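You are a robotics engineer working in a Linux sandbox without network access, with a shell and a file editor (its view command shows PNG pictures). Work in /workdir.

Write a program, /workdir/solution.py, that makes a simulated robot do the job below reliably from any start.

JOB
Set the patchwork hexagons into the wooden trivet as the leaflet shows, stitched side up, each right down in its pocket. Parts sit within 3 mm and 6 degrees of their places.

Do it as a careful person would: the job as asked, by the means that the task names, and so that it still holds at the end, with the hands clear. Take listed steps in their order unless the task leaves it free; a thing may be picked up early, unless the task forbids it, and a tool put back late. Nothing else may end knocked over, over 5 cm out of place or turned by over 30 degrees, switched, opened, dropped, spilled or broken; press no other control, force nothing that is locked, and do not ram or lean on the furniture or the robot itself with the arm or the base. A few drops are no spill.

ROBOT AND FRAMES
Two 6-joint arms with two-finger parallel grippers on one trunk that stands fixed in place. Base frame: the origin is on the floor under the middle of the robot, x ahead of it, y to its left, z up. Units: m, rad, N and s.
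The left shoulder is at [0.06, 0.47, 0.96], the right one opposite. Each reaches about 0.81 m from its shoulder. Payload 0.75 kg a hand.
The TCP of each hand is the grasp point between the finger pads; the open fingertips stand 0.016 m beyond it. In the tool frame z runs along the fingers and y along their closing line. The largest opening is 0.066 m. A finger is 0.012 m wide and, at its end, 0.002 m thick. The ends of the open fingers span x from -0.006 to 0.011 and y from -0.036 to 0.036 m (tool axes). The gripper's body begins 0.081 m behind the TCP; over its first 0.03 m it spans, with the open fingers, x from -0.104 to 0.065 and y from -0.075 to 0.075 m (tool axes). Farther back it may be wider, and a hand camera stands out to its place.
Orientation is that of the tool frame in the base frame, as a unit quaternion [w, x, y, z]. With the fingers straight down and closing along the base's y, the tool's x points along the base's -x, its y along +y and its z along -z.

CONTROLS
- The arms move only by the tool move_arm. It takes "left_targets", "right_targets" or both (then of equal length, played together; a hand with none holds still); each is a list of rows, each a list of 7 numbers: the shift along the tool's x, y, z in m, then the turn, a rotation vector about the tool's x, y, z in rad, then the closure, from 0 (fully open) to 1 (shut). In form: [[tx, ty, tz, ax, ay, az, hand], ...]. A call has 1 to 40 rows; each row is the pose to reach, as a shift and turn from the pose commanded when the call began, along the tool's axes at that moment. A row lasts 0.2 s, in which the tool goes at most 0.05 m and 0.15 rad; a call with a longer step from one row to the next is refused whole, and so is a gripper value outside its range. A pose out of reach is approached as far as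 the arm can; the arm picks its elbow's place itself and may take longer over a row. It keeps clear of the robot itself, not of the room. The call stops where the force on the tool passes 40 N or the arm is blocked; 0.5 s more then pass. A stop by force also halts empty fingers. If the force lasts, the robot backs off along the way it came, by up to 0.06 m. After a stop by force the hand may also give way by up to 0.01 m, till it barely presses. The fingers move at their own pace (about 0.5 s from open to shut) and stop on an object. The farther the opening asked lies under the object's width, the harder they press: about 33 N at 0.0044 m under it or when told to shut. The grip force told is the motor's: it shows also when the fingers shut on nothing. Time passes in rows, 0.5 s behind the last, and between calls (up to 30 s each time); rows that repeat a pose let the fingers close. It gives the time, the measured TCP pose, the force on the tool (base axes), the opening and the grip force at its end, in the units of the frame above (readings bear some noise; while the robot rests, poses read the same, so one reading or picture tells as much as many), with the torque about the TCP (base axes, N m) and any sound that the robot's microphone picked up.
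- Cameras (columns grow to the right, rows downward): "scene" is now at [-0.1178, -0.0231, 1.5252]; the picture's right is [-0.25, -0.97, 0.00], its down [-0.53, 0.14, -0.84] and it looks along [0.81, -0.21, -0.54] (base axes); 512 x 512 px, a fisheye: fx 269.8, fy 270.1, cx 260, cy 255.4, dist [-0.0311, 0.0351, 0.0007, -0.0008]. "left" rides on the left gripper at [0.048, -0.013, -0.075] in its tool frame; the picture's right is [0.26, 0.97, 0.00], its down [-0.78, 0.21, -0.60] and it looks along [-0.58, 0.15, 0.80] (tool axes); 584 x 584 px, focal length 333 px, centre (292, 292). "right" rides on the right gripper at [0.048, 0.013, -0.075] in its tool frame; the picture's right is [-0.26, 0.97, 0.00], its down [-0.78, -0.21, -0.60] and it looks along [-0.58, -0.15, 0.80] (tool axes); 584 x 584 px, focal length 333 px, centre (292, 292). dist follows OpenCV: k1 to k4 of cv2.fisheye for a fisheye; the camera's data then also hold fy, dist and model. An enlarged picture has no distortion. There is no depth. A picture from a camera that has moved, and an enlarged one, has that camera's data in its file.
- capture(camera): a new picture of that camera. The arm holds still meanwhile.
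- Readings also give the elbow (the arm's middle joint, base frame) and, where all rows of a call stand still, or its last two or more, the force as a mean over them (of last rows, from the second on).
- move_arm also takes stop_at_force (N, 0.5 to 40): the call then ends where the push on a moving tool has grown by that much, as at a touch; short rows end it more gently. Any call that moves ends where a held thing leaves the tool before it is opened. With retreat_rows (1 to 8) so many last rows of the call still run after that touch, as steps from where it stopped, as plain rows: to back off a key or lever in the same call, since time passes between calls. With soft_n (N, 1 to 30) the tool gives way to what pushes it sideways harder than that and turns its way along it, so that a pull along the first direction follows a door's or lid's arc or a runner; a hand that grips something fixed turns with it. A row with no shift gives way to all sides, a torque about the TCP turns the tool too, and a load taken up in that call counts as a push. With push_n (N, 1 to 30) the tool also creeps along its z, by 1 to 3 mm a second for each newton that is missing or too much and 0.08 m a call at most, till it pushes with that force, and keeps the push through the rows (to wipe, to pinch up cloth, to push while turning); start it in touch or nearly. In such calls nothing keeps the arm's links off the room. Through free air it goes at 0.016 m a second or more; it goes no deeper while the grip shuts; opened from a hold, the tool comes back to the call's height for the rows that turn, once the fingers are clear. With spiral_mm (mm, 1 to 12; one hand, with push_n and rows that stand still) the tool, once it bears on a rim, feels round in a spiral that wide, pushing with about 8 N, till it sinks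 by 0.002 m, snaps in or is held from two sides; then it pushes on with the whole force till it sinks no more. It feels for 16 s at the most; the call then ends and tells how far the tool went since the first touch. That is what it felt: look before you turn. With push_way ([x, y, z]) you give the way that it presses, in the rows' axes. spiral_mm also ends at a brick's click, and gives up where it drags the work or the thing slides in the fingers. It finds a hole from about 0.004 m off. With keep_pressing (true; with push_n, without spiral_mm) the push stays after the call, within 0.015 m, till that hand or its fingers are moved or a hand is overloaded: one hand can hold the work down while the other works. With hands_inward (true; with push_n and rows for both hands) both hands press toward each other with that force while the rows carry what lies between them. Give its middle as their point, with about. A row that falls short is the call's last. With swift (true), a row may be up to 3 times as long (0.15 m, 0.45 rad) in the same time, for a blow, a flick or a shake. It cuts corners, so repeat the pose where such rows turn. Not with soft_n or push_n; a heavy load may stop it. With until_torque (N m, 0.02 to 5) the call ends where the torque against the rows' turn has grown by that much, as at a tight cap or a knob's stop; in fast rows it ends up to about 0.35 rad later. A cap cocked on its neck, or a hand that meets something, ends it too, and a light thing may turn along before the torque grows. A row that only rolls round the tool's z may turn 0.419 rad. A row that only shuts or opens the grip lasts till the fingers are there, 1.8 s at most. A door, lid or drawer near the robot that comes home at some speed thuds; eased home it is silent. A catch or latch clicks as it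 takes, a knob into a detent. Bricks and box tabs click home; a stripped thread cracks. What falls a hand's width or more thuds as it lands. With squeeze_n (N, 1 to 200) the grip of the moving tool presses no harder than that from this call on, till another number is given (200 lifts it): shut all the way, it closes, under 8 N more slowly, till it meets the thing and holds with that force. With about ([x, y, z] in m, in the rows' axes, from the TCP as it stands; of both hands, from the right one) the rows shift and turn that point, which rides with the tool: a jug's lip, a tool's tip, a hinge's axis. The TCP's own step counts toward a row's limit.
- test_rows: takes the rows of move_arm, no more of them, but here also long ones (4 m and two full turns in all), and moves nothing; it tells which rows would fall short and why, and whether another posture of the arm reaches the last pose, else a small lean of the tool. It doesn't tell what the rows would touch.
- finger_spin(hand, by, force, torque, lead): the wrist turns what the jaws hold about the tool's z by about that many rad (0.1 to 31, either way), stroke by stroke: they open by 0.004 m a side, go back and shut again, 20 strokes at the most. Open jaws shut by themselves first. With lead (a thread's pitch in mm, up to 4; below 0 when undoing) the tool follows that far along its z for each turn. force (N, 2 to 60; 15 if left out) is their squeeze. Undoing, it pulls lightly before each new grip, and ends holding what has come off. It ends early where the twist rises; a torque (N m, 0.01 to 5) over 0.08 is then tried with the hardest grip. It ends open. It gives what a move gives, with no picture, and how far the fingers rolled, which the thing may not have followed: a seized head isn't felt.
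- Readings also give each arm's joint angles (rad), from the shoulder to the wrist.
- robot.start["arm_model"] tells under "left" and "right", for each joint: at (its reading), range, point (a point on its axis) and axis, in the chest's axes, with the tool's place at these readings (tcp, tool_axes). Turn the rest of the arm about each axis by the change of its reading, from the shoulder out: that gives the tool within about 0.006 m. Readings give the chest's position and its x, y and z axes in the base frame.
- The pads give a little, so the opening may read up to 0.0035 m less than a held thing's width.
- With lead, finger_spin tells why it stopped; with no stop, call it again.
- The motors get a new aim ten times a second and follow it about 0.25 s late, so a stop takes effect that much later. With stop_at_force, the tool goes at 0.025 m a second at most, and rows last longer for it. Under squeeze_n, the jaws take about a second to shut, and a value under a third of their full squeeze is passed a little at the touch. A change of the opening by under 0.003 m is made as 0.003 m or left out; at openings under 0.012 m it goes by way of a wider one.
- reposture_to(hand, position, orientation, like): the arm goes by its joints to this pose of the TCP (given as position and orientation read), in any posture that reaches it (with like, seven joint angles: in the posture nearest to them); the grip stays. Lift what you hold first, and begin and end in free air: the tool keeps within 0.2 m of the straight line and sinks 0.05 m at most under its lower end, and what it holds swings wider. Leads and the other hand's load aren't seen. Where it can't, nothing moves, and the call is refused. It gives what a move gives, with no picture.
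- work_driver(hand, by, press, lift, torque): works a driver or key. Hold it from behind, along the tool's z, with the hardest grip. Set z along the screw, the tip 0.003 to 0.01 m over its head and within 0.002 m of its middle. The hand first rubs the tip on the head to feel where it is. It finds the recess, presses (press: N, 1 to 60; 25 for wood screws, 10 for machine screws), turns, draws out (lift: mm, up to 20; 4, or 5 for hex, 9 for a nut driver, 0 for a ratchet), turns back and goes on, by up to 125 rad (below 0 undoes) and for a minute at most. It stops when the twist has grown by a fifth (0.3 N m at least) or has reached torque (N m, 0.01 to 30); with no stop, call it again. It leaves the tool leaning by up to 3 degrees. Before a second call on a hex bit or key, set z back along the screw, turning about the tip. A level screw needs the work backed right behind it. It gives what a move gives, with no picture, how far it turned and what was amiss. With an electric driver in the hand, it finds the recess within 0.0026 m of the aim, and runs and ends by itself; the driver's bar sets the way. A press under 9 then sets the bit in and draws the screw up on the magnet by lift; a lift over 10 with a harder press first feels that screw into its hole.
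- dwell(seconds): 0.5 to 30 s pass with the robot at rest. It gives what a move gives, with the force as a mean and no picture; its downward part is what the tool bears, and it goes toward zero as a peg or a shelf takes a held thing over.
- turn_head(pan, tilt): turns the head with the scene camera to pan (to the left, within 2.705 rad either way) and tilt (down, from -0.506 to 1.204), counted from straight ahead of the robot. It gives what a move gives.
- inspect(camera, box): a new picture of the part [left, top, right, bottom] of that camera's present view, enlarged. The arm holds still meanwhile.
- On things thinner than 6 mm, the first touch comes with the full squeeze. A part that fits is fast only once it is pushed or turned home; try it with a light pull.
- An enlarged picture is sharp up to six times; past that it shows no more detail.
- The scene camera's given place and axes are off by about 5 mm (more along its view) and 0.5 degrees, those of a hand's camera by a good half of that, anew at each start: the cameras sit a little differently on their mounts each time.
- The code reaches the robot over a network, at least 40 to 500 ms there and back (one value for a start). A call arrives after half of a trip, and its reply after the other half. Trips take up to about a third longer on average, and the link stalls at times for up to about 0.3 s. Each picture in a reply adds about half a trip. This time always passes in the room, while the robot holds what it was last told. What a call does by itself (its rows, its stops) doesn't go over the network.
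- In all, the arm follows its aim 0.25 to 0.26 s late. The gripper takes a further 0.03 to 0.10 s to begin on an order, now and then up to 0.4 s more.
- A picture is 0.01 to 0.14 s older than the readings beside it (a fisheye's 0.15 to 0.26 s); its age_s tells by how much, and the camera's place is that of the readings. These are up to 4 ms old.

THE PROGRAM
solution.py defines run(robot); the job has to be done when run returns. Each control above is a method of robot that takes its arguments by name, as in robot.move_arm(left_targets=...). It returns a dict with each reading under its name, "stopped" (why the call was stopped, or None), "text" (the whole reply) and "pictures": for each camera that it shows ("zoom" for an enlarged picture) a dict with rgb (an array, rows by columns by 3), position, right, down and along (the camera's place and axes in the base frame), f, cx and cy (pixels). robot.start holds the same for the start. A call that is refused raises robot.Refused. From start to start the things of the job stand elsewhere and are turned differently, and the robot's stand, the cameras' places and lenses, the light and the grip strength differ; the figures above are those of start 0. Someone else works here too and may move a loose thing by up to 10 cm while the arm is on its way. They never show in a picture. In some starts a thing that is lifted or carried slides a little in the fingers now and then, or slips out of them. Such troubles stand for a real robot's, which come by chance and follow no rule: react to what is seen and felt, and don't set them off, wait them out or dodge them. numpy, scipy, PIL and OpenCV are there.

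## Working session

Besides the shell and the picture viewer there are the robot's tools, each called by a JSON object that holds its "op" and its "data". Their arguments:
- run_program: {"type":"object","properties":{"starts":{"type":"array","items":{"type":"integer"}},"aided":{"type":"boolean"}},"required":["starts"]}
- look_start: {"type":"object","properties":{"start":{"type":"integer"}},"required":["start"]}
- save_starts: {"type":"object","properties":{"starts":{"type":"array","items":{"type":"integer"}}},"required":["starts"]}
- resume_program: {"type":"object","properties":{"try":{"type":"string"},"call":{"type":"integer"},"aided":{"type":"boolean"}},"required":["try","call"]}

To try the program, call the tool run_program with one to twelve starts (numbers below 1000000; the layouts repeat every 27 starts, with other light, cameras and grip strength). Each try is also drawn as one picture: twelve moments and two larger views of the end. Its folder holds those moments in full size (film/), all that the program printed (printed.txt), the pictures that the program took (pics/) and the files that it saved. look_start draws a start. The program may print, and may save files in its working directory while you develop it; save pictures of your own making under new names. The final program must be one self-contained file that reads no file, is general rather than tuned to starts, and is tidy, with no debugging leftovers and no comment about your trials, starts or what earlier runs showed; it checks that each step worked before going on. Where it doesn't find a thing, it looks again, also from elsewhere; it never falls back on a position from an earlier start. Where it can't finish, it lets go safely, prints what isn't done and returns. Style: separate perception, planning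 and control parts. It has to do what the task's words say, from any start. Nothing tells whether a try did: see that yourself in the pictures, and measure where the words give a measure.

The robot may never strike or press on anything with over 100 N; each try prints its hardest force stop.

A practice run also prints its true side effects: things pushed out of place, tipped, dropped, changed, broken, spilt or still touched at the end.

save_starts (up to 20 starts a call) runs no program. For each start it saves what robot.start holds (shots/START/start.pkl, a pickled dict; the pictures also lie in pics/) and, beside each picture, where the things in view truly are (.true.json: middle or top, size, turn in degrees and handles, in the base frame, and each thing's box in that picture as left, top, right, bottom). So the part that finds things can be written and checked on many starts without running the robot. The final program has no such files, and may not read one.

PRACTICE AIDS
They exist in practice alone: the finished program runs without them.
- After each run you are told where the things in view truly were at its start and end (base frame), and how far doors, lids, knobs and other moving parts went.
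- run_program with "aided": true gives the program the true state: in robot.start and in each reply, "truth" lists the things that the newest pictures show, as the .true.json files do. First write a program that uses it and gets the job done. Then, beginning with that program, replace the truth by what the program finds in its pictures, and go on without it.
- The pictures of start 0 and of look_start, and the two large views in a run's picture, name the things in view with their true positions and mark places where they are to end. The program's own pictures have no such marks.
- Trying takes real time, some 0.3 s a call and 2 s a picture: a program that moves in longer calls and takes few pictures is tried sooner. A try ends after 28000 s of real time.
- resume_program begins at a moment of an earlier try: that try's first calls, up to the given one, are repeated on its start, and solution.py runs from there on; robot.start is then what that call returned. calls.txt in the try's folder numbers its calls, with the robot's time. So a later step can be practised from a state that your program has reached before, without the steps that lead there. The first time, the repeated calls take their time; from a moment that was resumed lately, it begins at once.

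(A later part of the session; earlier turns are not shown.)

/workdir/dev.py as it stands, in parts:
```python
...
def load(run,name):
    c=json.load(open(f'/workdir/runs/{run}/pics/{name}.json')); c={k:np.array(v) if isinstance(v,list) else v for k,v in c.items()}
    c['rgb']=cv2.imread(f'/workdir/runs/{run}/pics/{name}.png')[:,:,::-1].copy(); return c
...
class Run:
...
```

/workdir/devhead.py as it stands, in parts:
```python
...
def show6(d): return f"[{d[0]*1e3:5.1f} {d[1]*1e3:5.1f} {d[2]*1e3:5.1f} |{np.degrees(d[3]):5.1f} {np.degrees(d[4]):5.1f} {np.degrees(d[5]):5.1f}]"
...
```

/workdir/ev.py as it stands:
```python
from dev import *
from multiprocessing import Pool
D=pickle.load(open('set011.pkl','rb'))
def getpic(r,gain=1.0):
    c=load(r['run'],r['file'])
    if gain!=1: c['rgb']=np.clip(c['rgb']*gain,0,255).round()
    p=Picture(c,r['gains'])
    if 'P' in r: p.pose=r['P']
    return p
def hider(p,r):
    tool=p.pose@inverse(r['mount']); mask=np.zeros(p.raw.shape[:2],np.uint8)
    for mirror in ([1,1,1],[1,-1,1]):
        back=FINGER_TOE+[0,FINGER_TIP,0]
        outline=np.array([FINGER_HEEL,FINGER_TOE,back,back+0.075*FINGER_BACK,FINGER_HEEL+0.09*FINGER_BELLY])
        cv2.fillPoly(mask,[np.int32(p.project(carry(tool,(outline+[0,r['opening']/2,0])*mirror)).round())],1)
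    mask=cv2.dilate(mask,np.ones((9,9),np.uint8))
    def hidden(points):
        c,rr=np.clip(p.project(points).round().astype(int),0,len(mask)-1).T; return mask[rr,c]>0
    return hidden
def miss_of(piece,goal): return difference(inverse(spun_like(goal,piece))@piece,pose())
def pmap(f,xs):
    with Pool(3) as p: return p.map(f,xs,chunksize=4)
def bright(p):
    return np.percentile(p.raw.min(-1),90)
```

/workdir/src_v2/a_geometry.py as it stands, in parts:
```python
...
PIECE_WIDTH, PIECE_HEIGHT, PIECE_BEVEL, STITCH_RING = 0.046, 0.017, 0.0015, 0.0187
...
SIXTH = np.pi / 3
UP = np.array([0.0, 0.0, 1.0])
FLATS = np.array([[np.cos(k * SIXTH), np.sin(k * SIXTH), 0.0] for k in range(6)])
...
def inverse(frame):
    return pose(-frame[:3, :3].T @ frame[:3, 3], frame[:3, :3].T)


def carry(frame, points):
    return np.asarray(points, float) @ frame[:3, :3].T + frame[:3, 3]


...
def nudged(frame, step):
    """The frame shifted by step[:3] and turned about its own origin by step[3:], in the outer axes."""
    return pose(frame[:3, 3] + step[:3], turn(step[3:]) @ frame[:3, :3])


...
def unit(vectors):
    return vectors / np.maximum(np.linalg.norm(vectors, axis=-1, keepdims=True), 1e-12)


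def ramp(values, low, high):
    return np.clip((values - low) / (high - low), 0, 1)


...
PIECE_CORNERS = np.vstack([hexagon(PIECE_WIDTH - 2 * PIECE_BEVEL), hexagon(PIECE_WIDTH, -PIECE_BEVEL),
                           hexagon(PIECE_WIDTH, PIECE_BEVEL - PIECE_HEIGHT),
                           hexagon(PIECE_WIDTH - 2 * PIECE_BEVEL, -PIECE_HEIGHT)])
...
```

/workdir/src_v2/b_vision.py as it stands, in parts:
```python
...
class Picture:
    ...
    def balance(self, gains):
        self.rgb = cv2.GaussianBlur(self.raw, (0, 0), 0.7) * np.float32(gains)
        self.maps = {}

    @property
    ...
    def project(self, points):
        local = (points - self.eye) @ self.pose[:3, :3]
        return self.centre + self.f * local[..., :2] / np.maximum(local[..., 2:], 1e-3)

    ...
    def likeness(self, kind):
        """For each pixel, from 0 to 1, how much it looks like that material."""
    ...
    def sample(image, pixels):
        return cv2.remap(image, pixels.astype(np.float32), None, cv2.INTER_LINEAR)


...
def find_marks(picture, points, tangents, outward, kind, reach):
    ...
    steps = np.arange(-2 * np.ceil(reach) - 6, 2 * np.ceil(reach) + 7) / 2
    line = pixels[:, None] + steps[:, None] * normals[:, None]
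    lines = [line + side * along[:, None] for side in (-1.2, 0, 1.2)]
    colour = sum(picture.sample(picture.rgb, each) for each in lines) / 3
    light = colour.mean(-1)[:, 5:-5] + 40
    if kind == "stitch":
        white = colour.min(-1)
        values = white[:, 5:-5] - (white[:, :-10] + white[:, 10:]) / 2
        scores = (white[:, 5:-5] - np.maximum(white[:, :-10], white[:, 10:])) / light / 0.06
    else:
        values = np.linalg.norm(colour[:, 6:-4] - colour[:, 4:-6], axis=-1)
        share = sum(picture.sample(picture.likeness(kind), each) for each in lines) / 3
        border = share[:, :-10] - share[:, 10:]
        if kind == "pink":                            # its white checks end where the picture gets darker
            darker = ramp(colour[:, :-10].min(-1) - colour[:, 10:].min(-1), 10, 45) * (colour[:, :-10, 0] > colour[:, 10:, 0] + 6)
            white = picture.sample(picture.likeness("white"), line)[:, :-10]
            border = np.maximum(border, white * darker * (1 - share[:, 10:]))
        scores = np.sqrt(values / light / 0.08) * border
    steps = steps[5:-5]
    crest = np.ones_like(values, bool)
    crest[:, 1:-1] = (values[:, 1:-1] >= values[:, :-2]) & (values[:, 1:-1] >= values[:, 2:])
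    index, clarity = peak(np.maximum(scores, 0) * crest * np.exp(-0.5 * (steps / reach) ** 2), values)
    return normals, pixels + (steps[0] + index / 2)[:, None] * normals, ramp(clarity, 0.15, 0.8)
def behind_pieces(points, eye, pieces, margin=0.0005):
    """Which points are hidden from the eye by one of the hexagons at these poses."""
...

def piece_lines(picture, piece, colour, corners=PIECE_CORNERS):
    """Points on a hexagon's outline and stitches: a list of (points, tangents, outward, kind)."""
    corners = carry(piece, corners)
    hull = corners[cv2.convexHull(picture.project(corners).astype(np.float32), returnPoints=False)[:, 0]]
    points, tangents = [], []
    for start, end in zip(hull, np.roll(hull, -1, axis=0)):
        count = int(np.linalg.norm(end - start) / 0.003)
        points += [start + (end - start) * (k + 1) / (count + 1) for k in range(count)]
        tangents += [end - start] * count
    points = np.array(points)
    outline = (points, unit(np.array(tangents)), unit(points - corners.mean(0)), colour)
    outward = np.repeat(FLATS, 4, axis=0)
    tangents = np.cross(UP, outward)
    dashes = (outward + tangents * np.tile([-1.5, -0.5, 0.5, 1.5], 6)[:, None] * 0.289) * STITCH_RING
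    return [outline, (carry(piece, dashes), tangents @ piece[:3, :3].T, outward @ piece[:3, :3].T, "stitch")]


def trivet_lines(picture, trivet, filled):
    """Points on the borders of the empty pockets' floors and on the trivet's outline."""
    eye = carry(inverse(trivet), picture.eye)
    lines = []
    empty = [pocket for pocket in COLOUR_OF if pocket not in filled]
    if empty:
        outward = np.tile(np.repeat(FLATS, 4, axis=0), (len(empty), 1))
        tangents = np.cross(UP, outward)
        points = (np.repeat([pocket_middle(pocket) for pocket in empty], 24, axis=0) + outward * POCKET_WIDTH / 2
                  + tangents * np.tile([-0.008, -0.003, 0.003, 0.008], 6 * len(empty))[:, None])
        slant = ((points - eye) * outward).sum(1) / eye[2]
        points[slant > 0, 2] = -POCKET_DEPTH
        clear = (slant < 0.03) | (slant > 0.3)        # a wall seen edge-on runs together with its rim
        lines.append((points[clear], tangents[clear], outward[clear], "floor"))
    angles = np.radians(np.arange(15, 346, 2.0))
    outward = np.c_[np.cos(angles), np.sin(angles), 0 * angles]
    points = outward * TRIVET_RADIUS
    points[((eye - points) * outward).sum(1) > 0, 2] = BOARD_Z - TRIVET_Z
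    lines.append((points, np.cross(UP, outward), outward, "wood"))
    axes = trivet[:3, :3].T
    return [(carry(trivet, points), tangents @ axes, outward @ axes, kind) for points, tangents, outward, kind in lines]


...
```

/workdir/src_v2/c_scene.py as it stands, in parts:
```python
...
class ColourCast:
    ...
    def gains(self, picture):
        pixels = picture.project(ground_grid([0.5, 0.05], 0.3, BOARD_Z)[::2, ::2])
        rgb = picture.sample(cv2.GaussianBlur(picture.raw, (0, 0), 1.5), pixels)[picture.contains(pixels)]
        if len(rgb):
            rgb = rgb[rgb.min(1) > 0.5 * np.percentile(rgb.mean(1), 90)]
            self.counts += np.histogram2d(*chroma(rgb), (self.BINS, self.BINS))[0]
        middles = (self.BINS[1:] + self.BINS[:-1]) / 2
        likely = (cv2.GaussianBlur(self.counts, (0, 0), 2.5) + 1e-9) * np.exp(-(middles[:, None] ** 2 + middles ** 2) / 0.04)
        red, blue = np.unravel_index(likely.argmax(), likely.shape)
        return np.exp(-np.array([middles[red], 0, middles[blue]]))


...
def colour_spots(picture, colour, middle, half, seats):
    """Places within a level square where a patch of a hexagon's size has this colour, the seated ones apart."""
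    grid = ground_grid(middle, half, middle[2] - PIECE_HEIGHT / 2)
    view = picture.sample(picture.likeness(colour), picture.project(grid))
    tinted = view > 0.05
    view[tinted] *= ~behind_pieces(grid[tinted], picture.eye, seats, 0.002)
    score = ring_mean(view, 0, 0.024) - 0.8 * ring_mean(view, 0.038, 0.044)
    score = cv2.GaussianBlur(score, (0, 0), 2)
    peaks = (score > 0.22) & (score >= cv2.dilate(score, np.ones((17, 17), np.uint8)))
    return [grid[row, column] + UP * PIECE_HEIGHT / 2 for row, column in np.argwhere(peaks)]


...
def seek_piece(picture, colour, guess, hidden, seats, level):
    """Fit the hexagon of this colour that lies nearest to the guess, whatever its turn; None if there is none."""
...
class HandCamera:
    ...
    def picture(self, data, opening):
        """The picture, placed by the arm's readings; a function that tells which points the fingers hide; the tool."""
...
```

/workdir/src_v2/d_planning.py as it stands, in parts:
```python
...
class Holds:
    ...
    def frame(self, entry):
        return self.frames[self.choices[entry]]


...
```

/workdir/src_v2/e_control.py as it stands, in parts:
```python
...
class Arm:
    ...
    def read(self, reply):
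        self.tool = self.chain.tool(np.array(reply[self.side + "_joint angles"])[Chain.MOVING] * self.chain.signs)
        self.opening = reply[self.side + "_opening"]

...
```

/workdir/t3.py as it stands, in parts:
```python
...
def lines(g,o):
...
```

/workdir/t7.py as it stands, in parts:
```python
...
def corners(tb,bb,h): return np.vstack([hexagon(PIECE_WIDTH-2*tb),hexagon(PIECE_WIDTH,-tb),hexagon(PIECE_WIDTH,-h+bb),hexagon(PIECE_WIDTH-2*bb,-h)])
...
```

```bash
cd /workdir; export OMP_NUM_THREADS=1; python - <<'E'
import re
p='src/b_vision.py'; s=open(p).read()
s=s.replace('''        scores = (white[:, 5:-5] - np.maximum(white[:, :-10], white[:, 10:])) / light / 0.06
    else:
''','''        scores = (white[:, 5:-5] - np.maximum(white[:, :-10], white[:, 10:])) / light / 0.06
    elif kind == "crease":
        values = colour[:, 4:-6, 0] - colour[:, 6:-4, 0]
        scores = np.sqrt(np.maximum(values, 0) / light / 0.08) * ramp(colour[:, :-10, 0] - colour[:, 10:, 0], 8, 35)
        scores *= np.maximum(*(picture.sample(picture.likeness(pale), line) for pale in ("pink", "white")))[:, :-10]
    else:
''')
s=s.replace('''    return [outline, (carry(piece, dashes), tangents @ piece[:3, :3].T, outward @ piece[:3, :3].T, "stitch")]
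''','''    lines = [(dashes, tangents, outward, "stitch")]
    if colour == "pink":                              # its stitches hardly show, but its top is brighter than its sides
        creases = dashes * PIECE_WIDTH / 2 / STITCH_RING - UP * PIECE_BEVEL
        facing = (unit(carry(inverse(piece), picture.eye) - creases) * outward).sum(1) > 0.1
        lines.append((creases[facing], tangents[facing], outward[facing], "crease"))
    return [outline] + placed(piece, lines)
''')
s=s.replace('''def piece_lines(''','''def placed(frame, lines):
    """Lines that are given in a frame's own axes, in the outer ones."""
    axes = frame[:3, :3].T
    return [(carry(frame, points), tangents @ axes, outward @ axes, kind) for points, tangents, outward, kind in lines]


def piece_lines(''')
s=s.replace('''    axes = trivet[:3, :3].T
    return [(carry(trivet, points), tangents @ axes, outward @ axes, kind) for points, tangents, outward, kind in lines]
''','''    return placed(trivet, lines)
''')
open(p,'w').write(s)
E
time python e1.py | sed 's/  */ /g'
```

```text
191 head pink miss pct [0.55 0.94 2.1 ] score [0.25 0.3 0.36]
011_start12 119 (-1.5, 0) [ 1.6 -1.0 -0.0 | -0.0 0.0 -0.5] 0.25
011_start23 71 (-1.5, 0) [ 4.1 0.7 0.0 | 0.0 -0.0 -6.1] 0.22
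011_start23 75 (-1.5, 0) [ 4.1 0.4 0.0 | 0.0 -0.0 -7.8] 0.23
yellow 24 fixed xy [0.5 0.6 0.7] free z [-1.4 -0.9 -0.4 -0.2 0. ] tilt [1.2 1.7 2.3]
red 23 fixed xy [0.5 0.7 0.8] free z [-1.5 -1.3 -0.7 1.4 2.1] tilt [1.7 4.6 5.3]
pink 23 fixed xy [0.4 0.9 1.4] free z [-2.8 -1.4 -0.5 -0. 3.9] tilt [ 1.5 3.9 11.8]
blue 34 fixed xy [0.5 0.8 1.1] free z [-2.9 -1.8 -1.1 -0.5 0.1] tilt [2.1 4.4 6.2]
green 33 fixed xy [0.5 1. 1.5] free z [-1.8 -1.3 -0.5 0. 4.3] tilt [ 2.1 3.8 11.6]
1 116 blue ASKEW [ 0.6 0.7 0.0 | -0.0 -0.0 6.9] 0.53 [ -0.3 0.7 3.9 | -6.4 -8.7 3.4] 0.81
10 32 red SEATED [ -0.4 0.3 -0.0 | -0.0 -0.0 -0.2] 0.79 [ -0.2 0.1 2.1 | -2.4 -2.3 -0.4] 0.76
12 63 pink ASKEW [ 3.3 4.8 0.0 | -0.0 -0.0 0.1] 0.37 [ 2.9 5.1 6.1 | -0.3 1.4 0.2] 0.8
12 67 pink ASKEW [ 2.5 1.1 0.0 | -0.0 -0.0 1.6] 0.49 [ 2.0 0.8 3.2 | 3.4 -9.7 0.6] 0.72
12 71 pink ASKEW [ 2.6 0.8 -0.0 | -0.0 -0.0 0.6] 0.51 [ 2.2 0.3 3.8 | 6.9 -8.9 0.1] 0.65
12 75 pink ASKEW [ 2.5 0.8 0.0 | -0.0 -0.0 0.6] 0.5 [ 2.4 -0.1 3.8 | 10.3 -6.9 0.0] 0.66
15 85 red SEATED [ -0.0 0.4 -0.0 | -0.0 0.0 -0.1] 0.61 [ 0.2 0.1 1.5 | -2.7 3.5 0.3] 0.71
15 102 pink ASKEW [ -2.4 1.3 0.0 | 0.0 0.0 -0.8] 0.37 [ -1.4 1.1 4.1 | 6.6 9.0 -2.4] 0.8
19 77 pink ASKEW [ 1.9 -1.5 -0.0 | -0.0 -0.0 -0.6] 0.49 [ 1.0 -0.8 -1.9 | -0.7 2.5 -0.7] 0.76
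19 81 pink ASKEW [ -0.0 -0.5 -0.0 | 0.0 0.0 -0.5] 0.46 [ 1.1 -1.9 -6.1 | 2.0 -7.3 0.2] 0.66
19 85 pink ASKEW [ 0.9 -0.9 -0.0 | -0.0 -0.0 -0.6] 0.45 [ 1.1 -1.1 -4.4 |-10.7 -7.3 0.1] 0.68
2 39 red SEATED [ 0.6 0.2 -0.0 | -0.0 0.0 0.1] 0.65 [ 0.2 0.2 1.7 | -5.2 1.2 -0.0] 0.66
23 69 pink SEATED [ 1.3 0.4 0.0 | 0.0 0.0 -1.5] 0.39 [ 0.9 0.0 3.9 | 5.6 -8.9 -0.1] 0.74
23 73 pink SEATED [ 1.3 -0.3 -0.0 | 0.0 -0.0 -2.6] 0.56 [ 0.9 -0.2 3.7 | 5.8 -10.3 -2.5] 0.82
23 77 pink ASKEW [ 1.6 0.2 0.0 | -0.0 -0.0 -0.4] 0.5 [ 1.2 -0.2 3.9 | 5.6 -8.6 -2.1] 0.79
23 81 pink ASKEW [ 1.6 0.1 0.0 | -0.0 -0.0 -0.7] 0.52 [ 1.2 -0.2 3.9 | 5.5 -8.9 -2.1] 0.8
8 167 green ASKEW [ -2.4 6.0 0.0 | 0.0 -0.0 -2.7] 0.36 [ -3.7 6.2 6.9 | -1.5 -0.6 -4.9] 0.74
8 171 green SEATED [ 1.3 0.8 0.0 | 0.0 -0.0 -1.3] 0.51 [ 0.7 0.2 4.3 | 11.6 -0.2 -2.3] 0.74
real	0m12.400s
user	0m21.360s
sys	0m1.877s
```

```bash
cd /workdir; export OMP_NUM_THREADS=1; cat > e2.py <<'E'
from ev import *
# loose pieces: seek from a disturbed guess, at several exposures
cols=sys.argv[1].split(',')
def one(r):
    out=[]; rng=np.random.default_rng(r['n'])
    p0=getpic(r); b=bright(p0)
    for target in (None,130,250,290):
        g=1 if target is None else target/b
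        if target and (b>245 and target>200 or target==130 and b>245): g=1 if target==130 else g
        p=getpic(r,g); h=hider(p,r)
        guess=nudged(r['piece'],np.r_[rng.normal(0,0.005,3),rng.normal(0,0.03,2),rng.normal(0,0.1)])
        if r['tag']=='NOPIECE': guess=r['piece']
        f=seek_piece(p,r['colour'],guess,h,[],False)
        out.append((r['run'],r['n'],r['tag'],target,None if f is None else miss_of(f.pose,r['piece']),f and f.score,round(b)))
    return out
rs=[r for r in D if r['tag'] in('piece','NOPIECE') and r['colour'] in cols and (r['piece'][2,3]<0.79)]
if len(rs)>90: rs=rs[::len(rs)//90+1]
res=sum(pmap(one,rs),[])
for t in (None,130,250,290):
    X=[x for x in res if x[3]==t and x[2]=='piece']; A=np.array([x[4] for x in X if x[4] is not None])
    print(t,len(X),'none',sum(x[4] is None for x in X),'xy',np.percentile(np.hypot(A[:,0],A[:,1])*1e3,[50,90,99]).round(1),'z',np.percentile(A[:,2]*1e3,[1,10,50,90,99]).round(1),'tilt',np.degrees(np.percentile(np.hypot(A[:,3],A[:,4]),[50,90,99])).round(1),'yaw',np.degrees(np.percentile(abs(A[:,5]),[90,100])).round(1),'sc',np.percentile([x[5] for x in X if x[5]],[1,10,50]).round(2))
for x in res:
    if x[2]=='NOPIECE' and x[3] is None: print(x[0],x[1],x[5],x[6])
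if len(sys.argv)>2:
  for x in res:
    if x[2]=='piece' and (x[4] is None or np.linalg.norm(x[4][:3])>0.004): print(x[0][9:],x[1],x[3],x[6],x[4] is not None and show6(x[4]),x[5] and round(x[5],2))
E
time python e2.py pink | sed 's/  */ /g';  python e2.py yellow,red,blue,green v| sed 's/  */ /g'
```

```text
None 71 none 0 xy [0.1 0.4 0.7] z [-0.5 -0.1 0. 0.2 0.9] tilt [0.8 2.9 6.5] yaw [0.3 0.5] sc [0.6 0.64 0.76]
130 71 none 0 xy [0.1 0.4 0.7] z [-0.4 -0.2 0. 0.2 1. ] tilt [0.9 4.2 7.7] yaw [0.3 1.1] sc [0.51 0.62 0.74]
250 71 none 28 xy [0.1 0.6 1.1] z [-1. -0. 0.2 0.6 2.5] tilt [1.8 6.2 9.7] yaw [0.5 1.4] sc [0.4 0.54 0.66]
290 71 none 64 xy [0.2 0.6 1.1] z [0.1 0.1 0.3 0.6 0.6] tilt [ 1.7 6. 10.8] yaw [0.3 0.6] sc [0.5 0.51 0.58]
011_start15 110 None 179
011_start2 51 None 249
011_start23 85 None 228
011_start4 52 0.5898227305784876 255
011_start4 55 0.5855567075475837 255
011_start8 52 None 232
None 69 none 0 xy [0. 0.1 0.2] z [-0.3 -0.1 0. 0.2 0.3] tilt [0.6 2. 3.2] yaw [0.2 0.3] sc [0.71 0.74 0.88]
130 69 none 0 xy [0. 0.1 0.2] z [-0.2 -0.1 0. 0.2 0.3] tilt [0.6 1.9 3.1] yaw [0.2 0.3] sc [0.71 0.74 0.87]
250 69 none 0 xy [0.1 0.2 0.3] z [-0.2 -0.1 0. 0.5 1.5] tilt [0.6 2.2 3.5] yaw [0.2 0.6] sc [0.69 0.73 0.86]
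290 69 none 0 xy [0.1 0.2 0.3] z [-0.2 -0.1 0. 0.9 2.6] tilt [0.7 2.2 3.7] yaw [0.2 0.5] sc [0.61 0.7 0.81]
real	0m20.566s
user	0m36.332s
sys	0m0.986s
```

```bash
cd /workdir; export OMP_NUM_THREADS=1; python - <<'E'
p='src/b_vision.py'; s=open(p).read()
s=s.replace('''        self.rgb = cv2.GaussianBlur(self.raw, (0, 0), 0.7) * np.float32(gains)
        self.maps = {}
''','''        smooth = cv2.GaussianBlur(self.raw, (0, 0), 0.7)
        rgb, clipped = smooth * np.float32(gains), ramp(smooth, 245, 253)
        self.rgb = rgb + clipped * (rgb.max(-1, keepdims=True) - rgb)     # what is overexposed has no tint
        self.maps = {"glare": ramp(smooth.min(-1), 225, 245)}
''')
open(p,'w').write(s)
p='src/c_scene.py'; s=open(p).read()
s=s.replace('''    view = picture.sample(picture.likeness(colour), picture.project(grid))
    tinted = view > 0.05
    view[tinted] *= ~behind_pieces(grid[tinted], picture.eye, seats, 0.002)
''','''    pixels = picture.project(grid)
    view = picture.sample(picture.likeness(colour), pixels)
    tinted = view > 0.05
    view[tinted] *= ~behind_pieces(grid[tinted], picture.eye, seats, 0.002)
    if colour == "pink":                              # in bright light only its darkest checks keep their colour
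        near = cv2.dilate(cv2.blur(view, (2, 2)), np.ones((9, 9), np.uint8))
        view = np.maximum(view, near * picture.sample(picture.likeness("glare"), pixels))
''')
s=s.replace('''            rgb = rgb[rgb.min(1) > 0.5 * np.percentile(rgb.mean(1), 90)]''','''            rgb = rgb[(rgb.min(1) > 0.5 * np.percentile(rgb.mean(1), 90)) & (rgb.max(1) < 250)]''')
open(p,'w').write(s)
E
time python e2.py pink v | sed 's/  */ /g' | head -50
```

```text
None 71 none 0 xy [0.1 0.4 1. ] z [-0.7 -0.2 -0. 0.2 0.9] tilt [0.9 3. 8.5] yaw [0.3 1.3] sc [0.61 0.66 0.76]
130 71 none 0 xy [0.1 0.4 0.7] z [-0.4 -0.2 -0. 0.2 1. ] tilt [1. 4.2 7.7] yaw [0.3 1.1] sc [0.51 0.63 0.74]
250 71 none 2 xy [0.2 0.6 1.6] z [-0.5 -0.1 0.1 0.8 1.5] tilt [ 1.5 5.6 12.4] yaw [0.5 1.4] sc [0.52 0.6 0.67]
290 71 none 17 xy [0.2 1.5 2.2] z [-1.3 -0.2 0.5 1.8 2.2] tilt [ 2.7 10.8 18.5] yaw [0.9 2.6] sc [0.34 0.39 0.55]
011_start15 110 None 179
011_start2 51 0.6354755678977332 249
011_start23 85 0.6133302954338489 228
011_start4 52 0.6120015424718152 255
011_start4 55 0.6133896507472384 255
011_start8 52 0.6462490836224696 232
1 72 290 226 False None
12 66 290 185 False None
12 70 290 167 False None
12 74 290 168 False None
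12 78 290 168 False None
12 79 290 196 False None
17 67 290 143 False None
17 68 250 149 False None
17 68 290 149 False None
17 69 250 116 False None
17 69 290 116 False None
19 58 290 144 False None
19 76 290 180 False None
19 84 290 188 False None
23 72 290 178 False None
23 76 290 187 False None
23 80 290 204 False None
23 84 290 192 False None
8 74 290 216 False None
real	0m35.991s
user	1m7.359s
sys	0m1.249s
```

```bash
cd /workdir; export OMP_NUM_THREADS=1; python - <<'E'
p='src/b_vision.py'; s=open(p).read()
old=s[s.index('def piece_lines('):s.index('def trivet_lines(')]
new='''def piece_lines(picture, piece, colour, corners=PIECE_CORNERS):
    """Points on a hexagon's outline and stitches: a list of (points, tangents, outward, kind)."""
    hull = corners[cv2.convexHull(picture.project(carry(piece, corners)).astype(np.float32), returnPoints=False)[:, 0]]
    points, tangents = [], []
    for start, end in zip(hull, np.roll(hull, -1, axis=0)):
        count = int(np.linalg.norm(end - start) / 0.003)
        points += [start + (end - start) * (k + 1) / (count + 1) for k in range(count)]
        tangents += [end - start] * count
    points, tangents = np.array(points), unit(np.array(tangents))
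    outline = (points, tangents, unit(points - corners.mean(0)))
    if colour != "pink":
        return placed(piece, [(*outline, colour), (*ring_line(STITCH_RING, 0, 4), "stitch")])
    # Pink hardly shows its stitches, and in the shade of a pocket its sides look like the wood. Its top is brighter.
    crease = points, _, outward = ring_line(PIECE_WIDTH / 2 - PIECE_BEVEL * CR, -PIECE_BEVEL * (1 - CR), 7)
    facing = (unit(carry(inverse(piece), picture.eye) - points) * outward).sum(1) > 0.1
    clear = (outline[0][:, 2] > -0.002) | (corners is PIECE_CORNERS) | KEEP
    return placed(piece, [(*(part[clear] for part in outline), colour), (*ring_line(STITCH_RING, 0, 4), "stitch"),
                          (*(part[facing] for part in crease), "crease")])


import os
CR=float(os.environ.get("CR",0.3)); KEEP=bool(int(os.environ.get("KEEP",0)))
def ring_line(radius, z, count):
    """Points, so many to a side, on a hexagon with this inner radius; their tangents; the outward directions."""
    outward = np.repeat(FLATS, count, axis=0)
    tangents = np.cross(UP, outward)
    along = np.tile(np.arange(count) + 0.5 - count / 2, 6)[:, None] * 2 * np.tan(SIXTH / 2) / count
    return (outward + tangents * along) * radius + UP * z, tangents, outward


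'''
s=s.replace(old,new); open(p,'w').write(s)
E
for v in "0 1" "0.4 1" "0 0" "0.4 0"; do set -- $v; echo "CR=$1 KEEP=$2"; CR=$1 KEEP=$2 python e1.py | sed 's/  */ /g' | grep "head\|^011\|^pink\|^19\|23 69"; done
```

```text
CR=0 KEEP=1
191 head pink miss pct [0.91 1.3 1.75] score [0.3 0.33 0.38]
011_start1 80 (1.5, 0) [ 1.3 -0.3 -0.0 | 0.0 0.0 0.8] 0.43
011_start10 80 (1.5, 0) [ 1.4 -0.1 -0.0 | -0.0 0.0 -0.8] 0.43
011_start12 119 (1.5, 0) [ 1.3 -0.3 -0.0 | -0.0 0.0 -0.4] 0.44
011_start12 143 (-1.5, 0) [ 1.2 0.6 -0.0 | -0.0 0.0 0.6] 0.36
011_start12 152 (-1.5, 0) [ 1.2 0.6 -0.0 | -0.0 0.0 0.4] 0.36
011_start12 162 (-1.5, 0) [ 1.3 0.6 -0.0 | -0.0 0.0 0.5] 0.36
011_start12 173 (-1.5, 0) [ 1.2 0.6 -0.0 | -0.0 0.0 -1.6] 0.36
011_start12 182 (-1.5, 0) [ 1.2 0.7 -0.0 | -0.0 0.0 -0.5] 0.35
011_start17 92 (1.5, 0) [ 0.8 1.0 -0.0 | -0.0 0.0 0.1] 0.37
011_start17 114 (1.5, 0) [ 1.2 0.8 -0.0 | -0.0 0.0 -0.7] 0.38
011_start23 71 (-1.5, 0) [ 3.5 0.1 -0.0 | 0.0 -0.0 -3.2] 0.27
011_start23 75 (-1.5, 0) [ 3.9 -0.1 -0.0 | 0.0 -0.0 -5.0] 0.28
011_start4 74 (-1.5, 0) [ 1.2 0.5 -0.0 | -0.0 0.0 -1.0] 0.4
011_start8 113 (-1.5, 0) [ 1.0 0.8 -0.0 | 0.0 0.0 -0.9] 0.38
011_start8 124 (-1.5, 0) [ 1.1 0.8 -0.0 | 0.0 0.0 -0.5] 0.35
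011_start8 124 (1.5, 0) [ 1.5 -0.4 -0.0 | -0.0 0.0 0.2] 0.46
011_start8 136 (-1.5, 0) [ 1.1 0.8 -0.0 | 0.0 0.0 -1.1] 0.35
011_start8 146 (-1.5, 0) [ 1.0 0.8 -0.0 | 0.0 0.0 -1.6] 0.35
011_start8 156 (-1.5, 0) [ 1.2 0.7 -0.0 | 0.0 0.0 -1.8] 0.35
pink 23 fixed xy [0.4 0.9 1.3] free z [-2.7 -1.3 -0.5 -0. 3.7] tilt [ 1.6 4. 12.6]
19 77 pink ASKEW [ 0.9 -0.8 -0.0 | -0.0 -0.0 -0.2] 0.47 [ 0.5 -3.2 -7.1 | 5.2 -19.6 0.8] 0.61
19 81 pink ASKEW [ 0.1 -0.6 -0.0 | 0.0 0.0 -0.5] 0.45 [ 1.2 -2.0 -6.0 | 2.4 -6.9 0.5] 0.66
19 85 pink ASKEW [ 0.8 -0.8 -0.0 | -0.0 -0.0 -0.5] 0.51 [ 0.9 -0.8 -1.6 | 1.0 2.8 -0.5] 0.78
23 69 pink SEATED [ 1.3 0.3 0.0 | 0.0 -0.0 -0.2] 0.42 [ 0.5 -0.2 3.6 | 6.8 -10.6 -0.4] 0.78
CR=0.4 KEEP=1
191 head pink miss pct [0.42 0.64 1.15] score [0.29 0.4 0.48]
011_start23 71 (-1.5, 0) [ 2.6 -0.1 0.0 | -0.0 -0.0 -1.6] 0.28
011_start23 75 (-1.5, 0) [ 3.0 -0.2 0.0 | 0.0 -0.0 -3.4] 0.28
pink 23 fixed xy [0.4 0.9 1.3] free z [-2.7 -1.3 -0.5 -0. 3.9] tilt [ 1.6 4. 10.9]
19 77 pink ASKEW [ 0.1 -0.3 -0.0 | 0.0 0.0 -0.5] 0.59 [ 0.4 -0.5 -1.5 | -0.7 0.0 -0.6] 0.59
19 81 pink ASKEW [ -0.0 -0.5 -0.0 | 0.0 0.0 -0.3] 0.52 [ 2.5 -1.3 -9.0 | -9.5 -3.7 -2.9] 0.61
19 85 pink ASKEW [ 0.1 -0.3 -0.0 | 0.0 0.0 -0.5] 0.61 [ 0.9 -0.8 -1.5 | 1.5 2.8 -0.5] 0.79
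23 69 pink SEATED [ 1.3 0.3 0.0 | 0.0 -0.0 -0.2] 0.42 [ 0.9 -0.1 3.9 | 6.4 -8.7 -0.1] 0.76
CR=0 KEEP=0
191 head pink miss pct [0.92 1.32 1.77] score [0.41 0.43 0.49]
011_start1 80 (1.5, 0) [ 1.3 -0.3 -0.0 | 0.0 0.0 0.5] 0.57
011_start12 119 (1.5, 0) [ 1.3 -0.2 -0.0 | -0.0 0.0 -0.4] 0.57
011_start12 143 (-1.5, 0) [ 1.2 0.6 -0.0 | -0.0 0.0 0.9] 0.45
011_start12 152 (-1.5, 0) [ 1.2 0.7 -0.0 | -0.0 0.0 0.7] 0.44
011_start12 162 (-1.5, 0) [ 1.2 0.7 -0.0 | -0.0 0.0 0.7] 0.45
011_start12 182 (-1.5, 0) [ 1.1 0.8 -0.0 | 0.0 0.0 -0.1] 0.46
011_start17 114 (1.5, 0) [ 1.4 0.2 -0.0 | -0.0 0.0 1.0] 0.48
011_start17 153 (-1.5, 0) [ 1.0 0.9 -0.0 | -0.0 0.0 -1.3] 0.44
011_start17 153 (1.5, 0) [ 1.1 0.7 -0.0 | -0.0 0.0 0.3] 0.45
011_start17 170 (1.5, 0) [ 1.2 0.5 -0.0 | -0.0 0.0 -0.1] 0.47
011_start23 71 (-1.5, 0) [ 3.5 0.2 -0.0 | 0.0 -0.0 -3.7] 0.37
011_start23 75 (-1.5, 0) [ 3.9 -0.0 -0.0 | 0.0 -0.0 -5.2] 0.38
011_start8 124 (-1.5, 0) [ 1.0 0.9 -0.0 | 0.0 0.0 -0.7] 0.46
011_start8 124 (1.5, 0) [ 1.6 0.0 -0.0 | -0.0 0.0 -0.6] 0.53
011_start8 136 (-1.5, 0) [ 1.1 0.9 -0.0 | 0.0 0.0 -1.0] 0.46
011_start8 136 (1.5, 0) [ 1.5 0.0 -0.0 | -0.0 0.0 -0.8] 0.52
011_start8 146 (-1.5, 0) [ 1.0 0.9 -0.0 | 0.0 0.0 -1.0] 0.47
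011_start8 146 (1.5, 0) [ 1.6 0.0 -0.0 | -0.0 0.0 -0.5] 0.53
011_start8 156 (-1.5, 0) [ 1.1 0.8 -0.0 | 0.0 0.0 -1.4] 0.45
011_start8 156 (1.5, 0) [ 1.5 -0.1 -0.0 | -0.0 0.0 -0.7] 0.53
011_start8 191 (1.5, 0) [ 1.4 -0.2 -0.0 | -0.0 0.0 -0.5] 0.52
011_start8 195 (1.5, 0) [ 1.5 -0.3 -0.0 | -0.0 0.0 -0.5] 0.53
pink 23 fixed xy [0.4 0.9 1.3] free z [-2.8 -1.3 -0.5 -0. 3.7] tilt [ 1.6 4. 12.6]
19 77 pink ASKEW [ 0.4 -0.6 -0.0 | 0.0 0.0 -0.6] 0.66 [ 0.5 -3.1 -7.0 | 5.3 -19.8 0.9] 0.61
19 81 pink ASKEW [ -0.0 -0.5 -0.0 | 0.0 0.0 -0.7] 0.66 [ 1.2 -2.0 -6.0 | 2.4 -6.9 0.4] 0.66
19 85 pink ASKEW [ 0.5 -0.6 -0.0 | 0.0 0.0 -0.4] 0.7 [ 0.9 -0.7 -1.2 | 0.9 3.4 -0.7] 0.79
23 69 pink SEATED [ 1.3 0.3 0.0 | 0.0 -0.0 -0.2] 0.42 [ 0.5 -0.2 3.6 | 6.8 -10.6 -0.4] 0.78
CR=0.4 KEEP=0
191 head pink miss pct [0.44 0.65 1.15] score [0.4 0.55 0.63]
011_start23 71 (-1.5, 0) [ 2.6 -0.1 0.0 | -0.0 -0.0 -1.9] 0.39
011_start23 75 (-1.5, 0) [ 3.0 -0.2 0.0 | -0.0 -0.0 -3.5] 0.4
pink 23 fixed xy [0.4 0.9 1.3] free z [-2.8 -1.3 -0.5 -0. 3.9] tilt [ 1.6 4. 10.9]
19 77 pink ASKEW [ 0.1 -0.3 -0.0 | 0.0 0.0 -0.5] 0.8 [ 1.1 -1.3 -4.8 | -8.3 -7.2 0.2] 0.67
19 81 pink ASKEW [ -0.0 -0.5 -0.0 | 0.0 0.0 -0.3] 0.75 [ 1.7 -1.9 -9.0 | -0.8 -11.6 -0.8] 0.61
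19 85 pink ASKEW [ 0.1 -0.3 -0.0 | 0.0 0.0 -0.6] 0.83 [ 0.9 -0.8 -1.4 | 1.4 2.8 -0.5] 0.79
23 69 pink SEATED [ 1.3 0.3 0.0 | 0.0 -0.0 -0.2] 0.42 [ 0.9 -0.1 3.9 | 6.4 -8.7 -0.1] 0.76
```

```bash
cd /workdir; export OMP_NUM_THREADS=1; python - <<'E'
p='src/b_vision.py'; s=open(p).read()
old=s[s.index('def piece_lines('):s.index('def trivet_lines(')]
new='''def ring_line(radius, z, count):
    """Points, so many to a side, on a hexagon with this inner radius; their tangents; the outward directions."""
    outward = np.repeat(FLATS, count, axis=0)
    tangents = np.cross(UP, outward)
    along = np.tile(np.arange(count) + 0.5 - count / 2, 6)[:, None] * 2 * np.tan(SIXTH / 2) / count
    return (outward + tangents * along) * radius + UP * z, tangents, outward


def piece_lines(picture, piece, colour, corners=PIECE_CORNERS):
    """Points on a hexagon's outline and stitches: a list of (points, tangents, outward, kind)."""
    hull = corners[cv2.convexHull(picture.project(carry(piece, corners)).astype(np.float32), returnPoints=False)[:, 0]]
    points, tangents = [], []
    for start, end in zip(hull, np.roll(hull, -1, axis=0)):
        count = int(np.linalg.norm(end - start) / 0.003)
        points += [start + (end - start) * (k + 1) / (count + 1) for k in range(count)]
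        tangents += [end - start] * count
    lines = [(np.array(points), unit(np.array(tangents)), unit(points - corners.mean(0)), colour),
             (*ring_line(STITCH_RING, 0, 4), "stitch")]
    if colour == "pink":                              # its stitches hardly show, but its top is brighter than its sides
        crease = points, _, outward = ring_line((PIECE_WIDTH - PIECE_BEVEL) / 2, -PIECE_BEVEL / 2, 7)
        facing = (unit(carry(inverse(piece), picture.eye) - points) * outward).sum(1) > 0.1
        lines.append((*(part[facing] for part in crease), "crease"))
    return placed(piece, lines)


'''
s=s.replace(old,new); open(p,'w').write(s)
E
python e1.py | sed 's/  */ /g' | grep "head\|^011\|^pink\|^19\|23 69"; cat > d7.py <<'E'
from dev import *
import re
for run in sorted(glob.glob('runs/01[01]_*')):
    R=Run(run[5:]); prev=None
    for n,t,d in R.D:
        if t=='held':
            v=np.array([float(x) for x in re.findall(r'-?\d+\.\d',d['slip'])])
            if prev=='held' and (np.linalg.norm(v[:3])>2.5 or np.linalg.norm(v[3:])>6): print(run[5:],n,d['_d'][2],d['slip'],round(d['sc'],2))
        if t in('held','shut','set'): prev=t
        if t=='SOUND': print(run,n,d)
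E
python d7.py | sed 's/  */ /g'
```

```text
191 head pink miss pct [0.36 0.57 0.96] score [0.27 0.39 0.48]
011_start23 71 (-1.5, 0) [ 2.2 -0.1 0.0 | -0.0 -0.0 -1.9] 0.28
011_start23 75 (-1.5, 0) [ 2.7 -0.2 0.0 | 0.0 -0.0 -3.7] 0.27
pink 23 fixed xy [0.4 0.9 1.3] free z [-2.7 -1.3 -0.5 -0. 3.9] tilt [ 1.6 4. 10.7]
19 77 pink ASKEW [ -0.0 -0.3 -0.0 | -0.0 0.0 -0.6] 0.59 [ 0.6 -3.1 -7.6 | 4.9 -19.9 0.6] 0.6
19 81 pink ASKEW [ -0.1 -0.4 -0.0 | 0.0 0.0 -0.2] 0.53 [ 1.1 -1.1 -5.6 | -2.7 -6.5 -0.0] 0.58
19 85 pink ASKEW [ -0.0 -0.3 -0.0 | -0.0 0.0 -0.7] 0.61 [ 0.9 -0.8 -1.4 | 1.2 3.0 -0.6] 0.79
23 69 pink SEATED [ 1.3 0.3 0.0 | 0.0 -0.0 -0.2] 0.42 [ 1.0 -0.1 3.9 | 6.3 -8.6 -0.0] 0.74
011_start15 7 yellow [ 0.1 0.3 -6.9 | -3.1 0.8 -0.4] 0.81
011_start19 72 pink [ -0.0 0.3 -5.6 | 3.1 5.3 1.6] 0.67
011_start19 225 green [ -0.0 -0.0 -3.4 | 1.9 -0.1 -0.4] 0.7
011_start2 57 pink [ 0.7 -0.8 2.8 | 8.6 8.1 -1.3] 0.65
011_start2 126 green [ 0.1 -0.0 -3.2 | 2.8 0.9 0.2] 0.68
011_start2 136 green [ 0.1 -0.0 -2.6 | 1.0 1.0 -0.1] 0.73
011_start23 61 pink [ 0.2 -1.2 -3.0 | 9.2 6.4 -0.6] 0.4
```

```bash
cd /workdir; export OMP_NUM_THREADS=1; grep -h -B3 -A3 STOP runs/011_start19/printed.txt | grep -v "^$" | sed 's/  */ /g' | cut -c1-260; grep -h " piece " runs/011_*/printed.txt | sed 's/.*st=//' | sort -n | head -8 | tr '\n' ' '; python - <<'E'
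from dev import *
for r in sorted(glob.glob('runs/011_*')):
    R=Run(r[5:]); v=[d['st'] for n,t,d in R.D if t=='piece' and d['_d'][2]!='pink']; print(r,np.round(min(v),2),end='; ')
print(json.load(open('shots/3/pics/000_scene.true.json'))['things'][:3])
E
```

```text
#73 held slip=[ -0.1 0.1 0.9 | -2.6 -1.3 -0.2] sc=0.7245 st=0.8319 heel=[-0.1 -0.8 -1.5]
#73 tfit sc=0.5924 fl=0.42/56 wo=0.96/44 ye=0.52/45 st=0.65/55 re=0.55/52 pi=0.00/7
#73 set miss=[ -5.4 -3.4 9.2 | -3.0 -1.1 0.1] sight=[ 6.4 4.8 2.1 | -0.5 2.1 1.3]
#73 STOP text=t: 270.2 left_position: [0.5794, 0.0623, 0.7975] left_orientation: [0.094, 0.931, -0.228, 0.269] left_contact_force: [-1.4, 1.4, 0.0] left_wrist_torque: [-0.06, -0.06, 0.04] left_opening: 0.0102 left_finger_force: 0.1 left_joint angles: [0.682, 0
#73 move side=l n=4 err=[ -0.6 0.9 0.2 | -0.0 0.1 -0.1] o=0.0102
#73 move side=l n=3 err=[ 3.3 -2.7 18.1 | -1.3 -1.6 0.0] o=0.0657
#73 swing side=l stop=None t=275.3
0.0916 0.0963 0.108 0.1365 0.1479 0.1958 0.1982 0.2027 runs/011_start1 0.81; runs/011_start10 0.78; runs/011_start12 0.77; runs/011_start15 0.78; runs/011_start17 0.28; runs/011_start19 0.79; runs/011_start2 0.77; runs/011_start23 0.87; runs/011_start24 0.78; runs/011_start4 0.9; runs/011_start5 0.92; runs/011_start8 0.77; [{'name': 'trivet base', 'centre': [0.47, 0.15, 0.756], 'size': [0.25, 0.276, 0.017], 'yaw': -90.0, 'tilt': 0, 'foot_top_z': [0.748, 0.765], 'box': [255, 241, 325, 303]}, {'name': 'yellow hexagon', 'centre': [0.504, 0.337, 0.756], 'size': [0.053, 0.046, 0.017], 'yaw': 118.0, 'tilt': 0, 'foot_top_z': [0.748, 0.765], 'box': [239, 242, 253, 254]}, {'name': 'yellow hexagon', 'centre': [0.587, 0.337, 0.756], 'size': [0.053, 0.046, 0.017], 'yaw': 105.0, 'tilt': 0, 'foot_top_z': [0.748, 0.765], 'box': [248, 229, 261, 240]}]
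```

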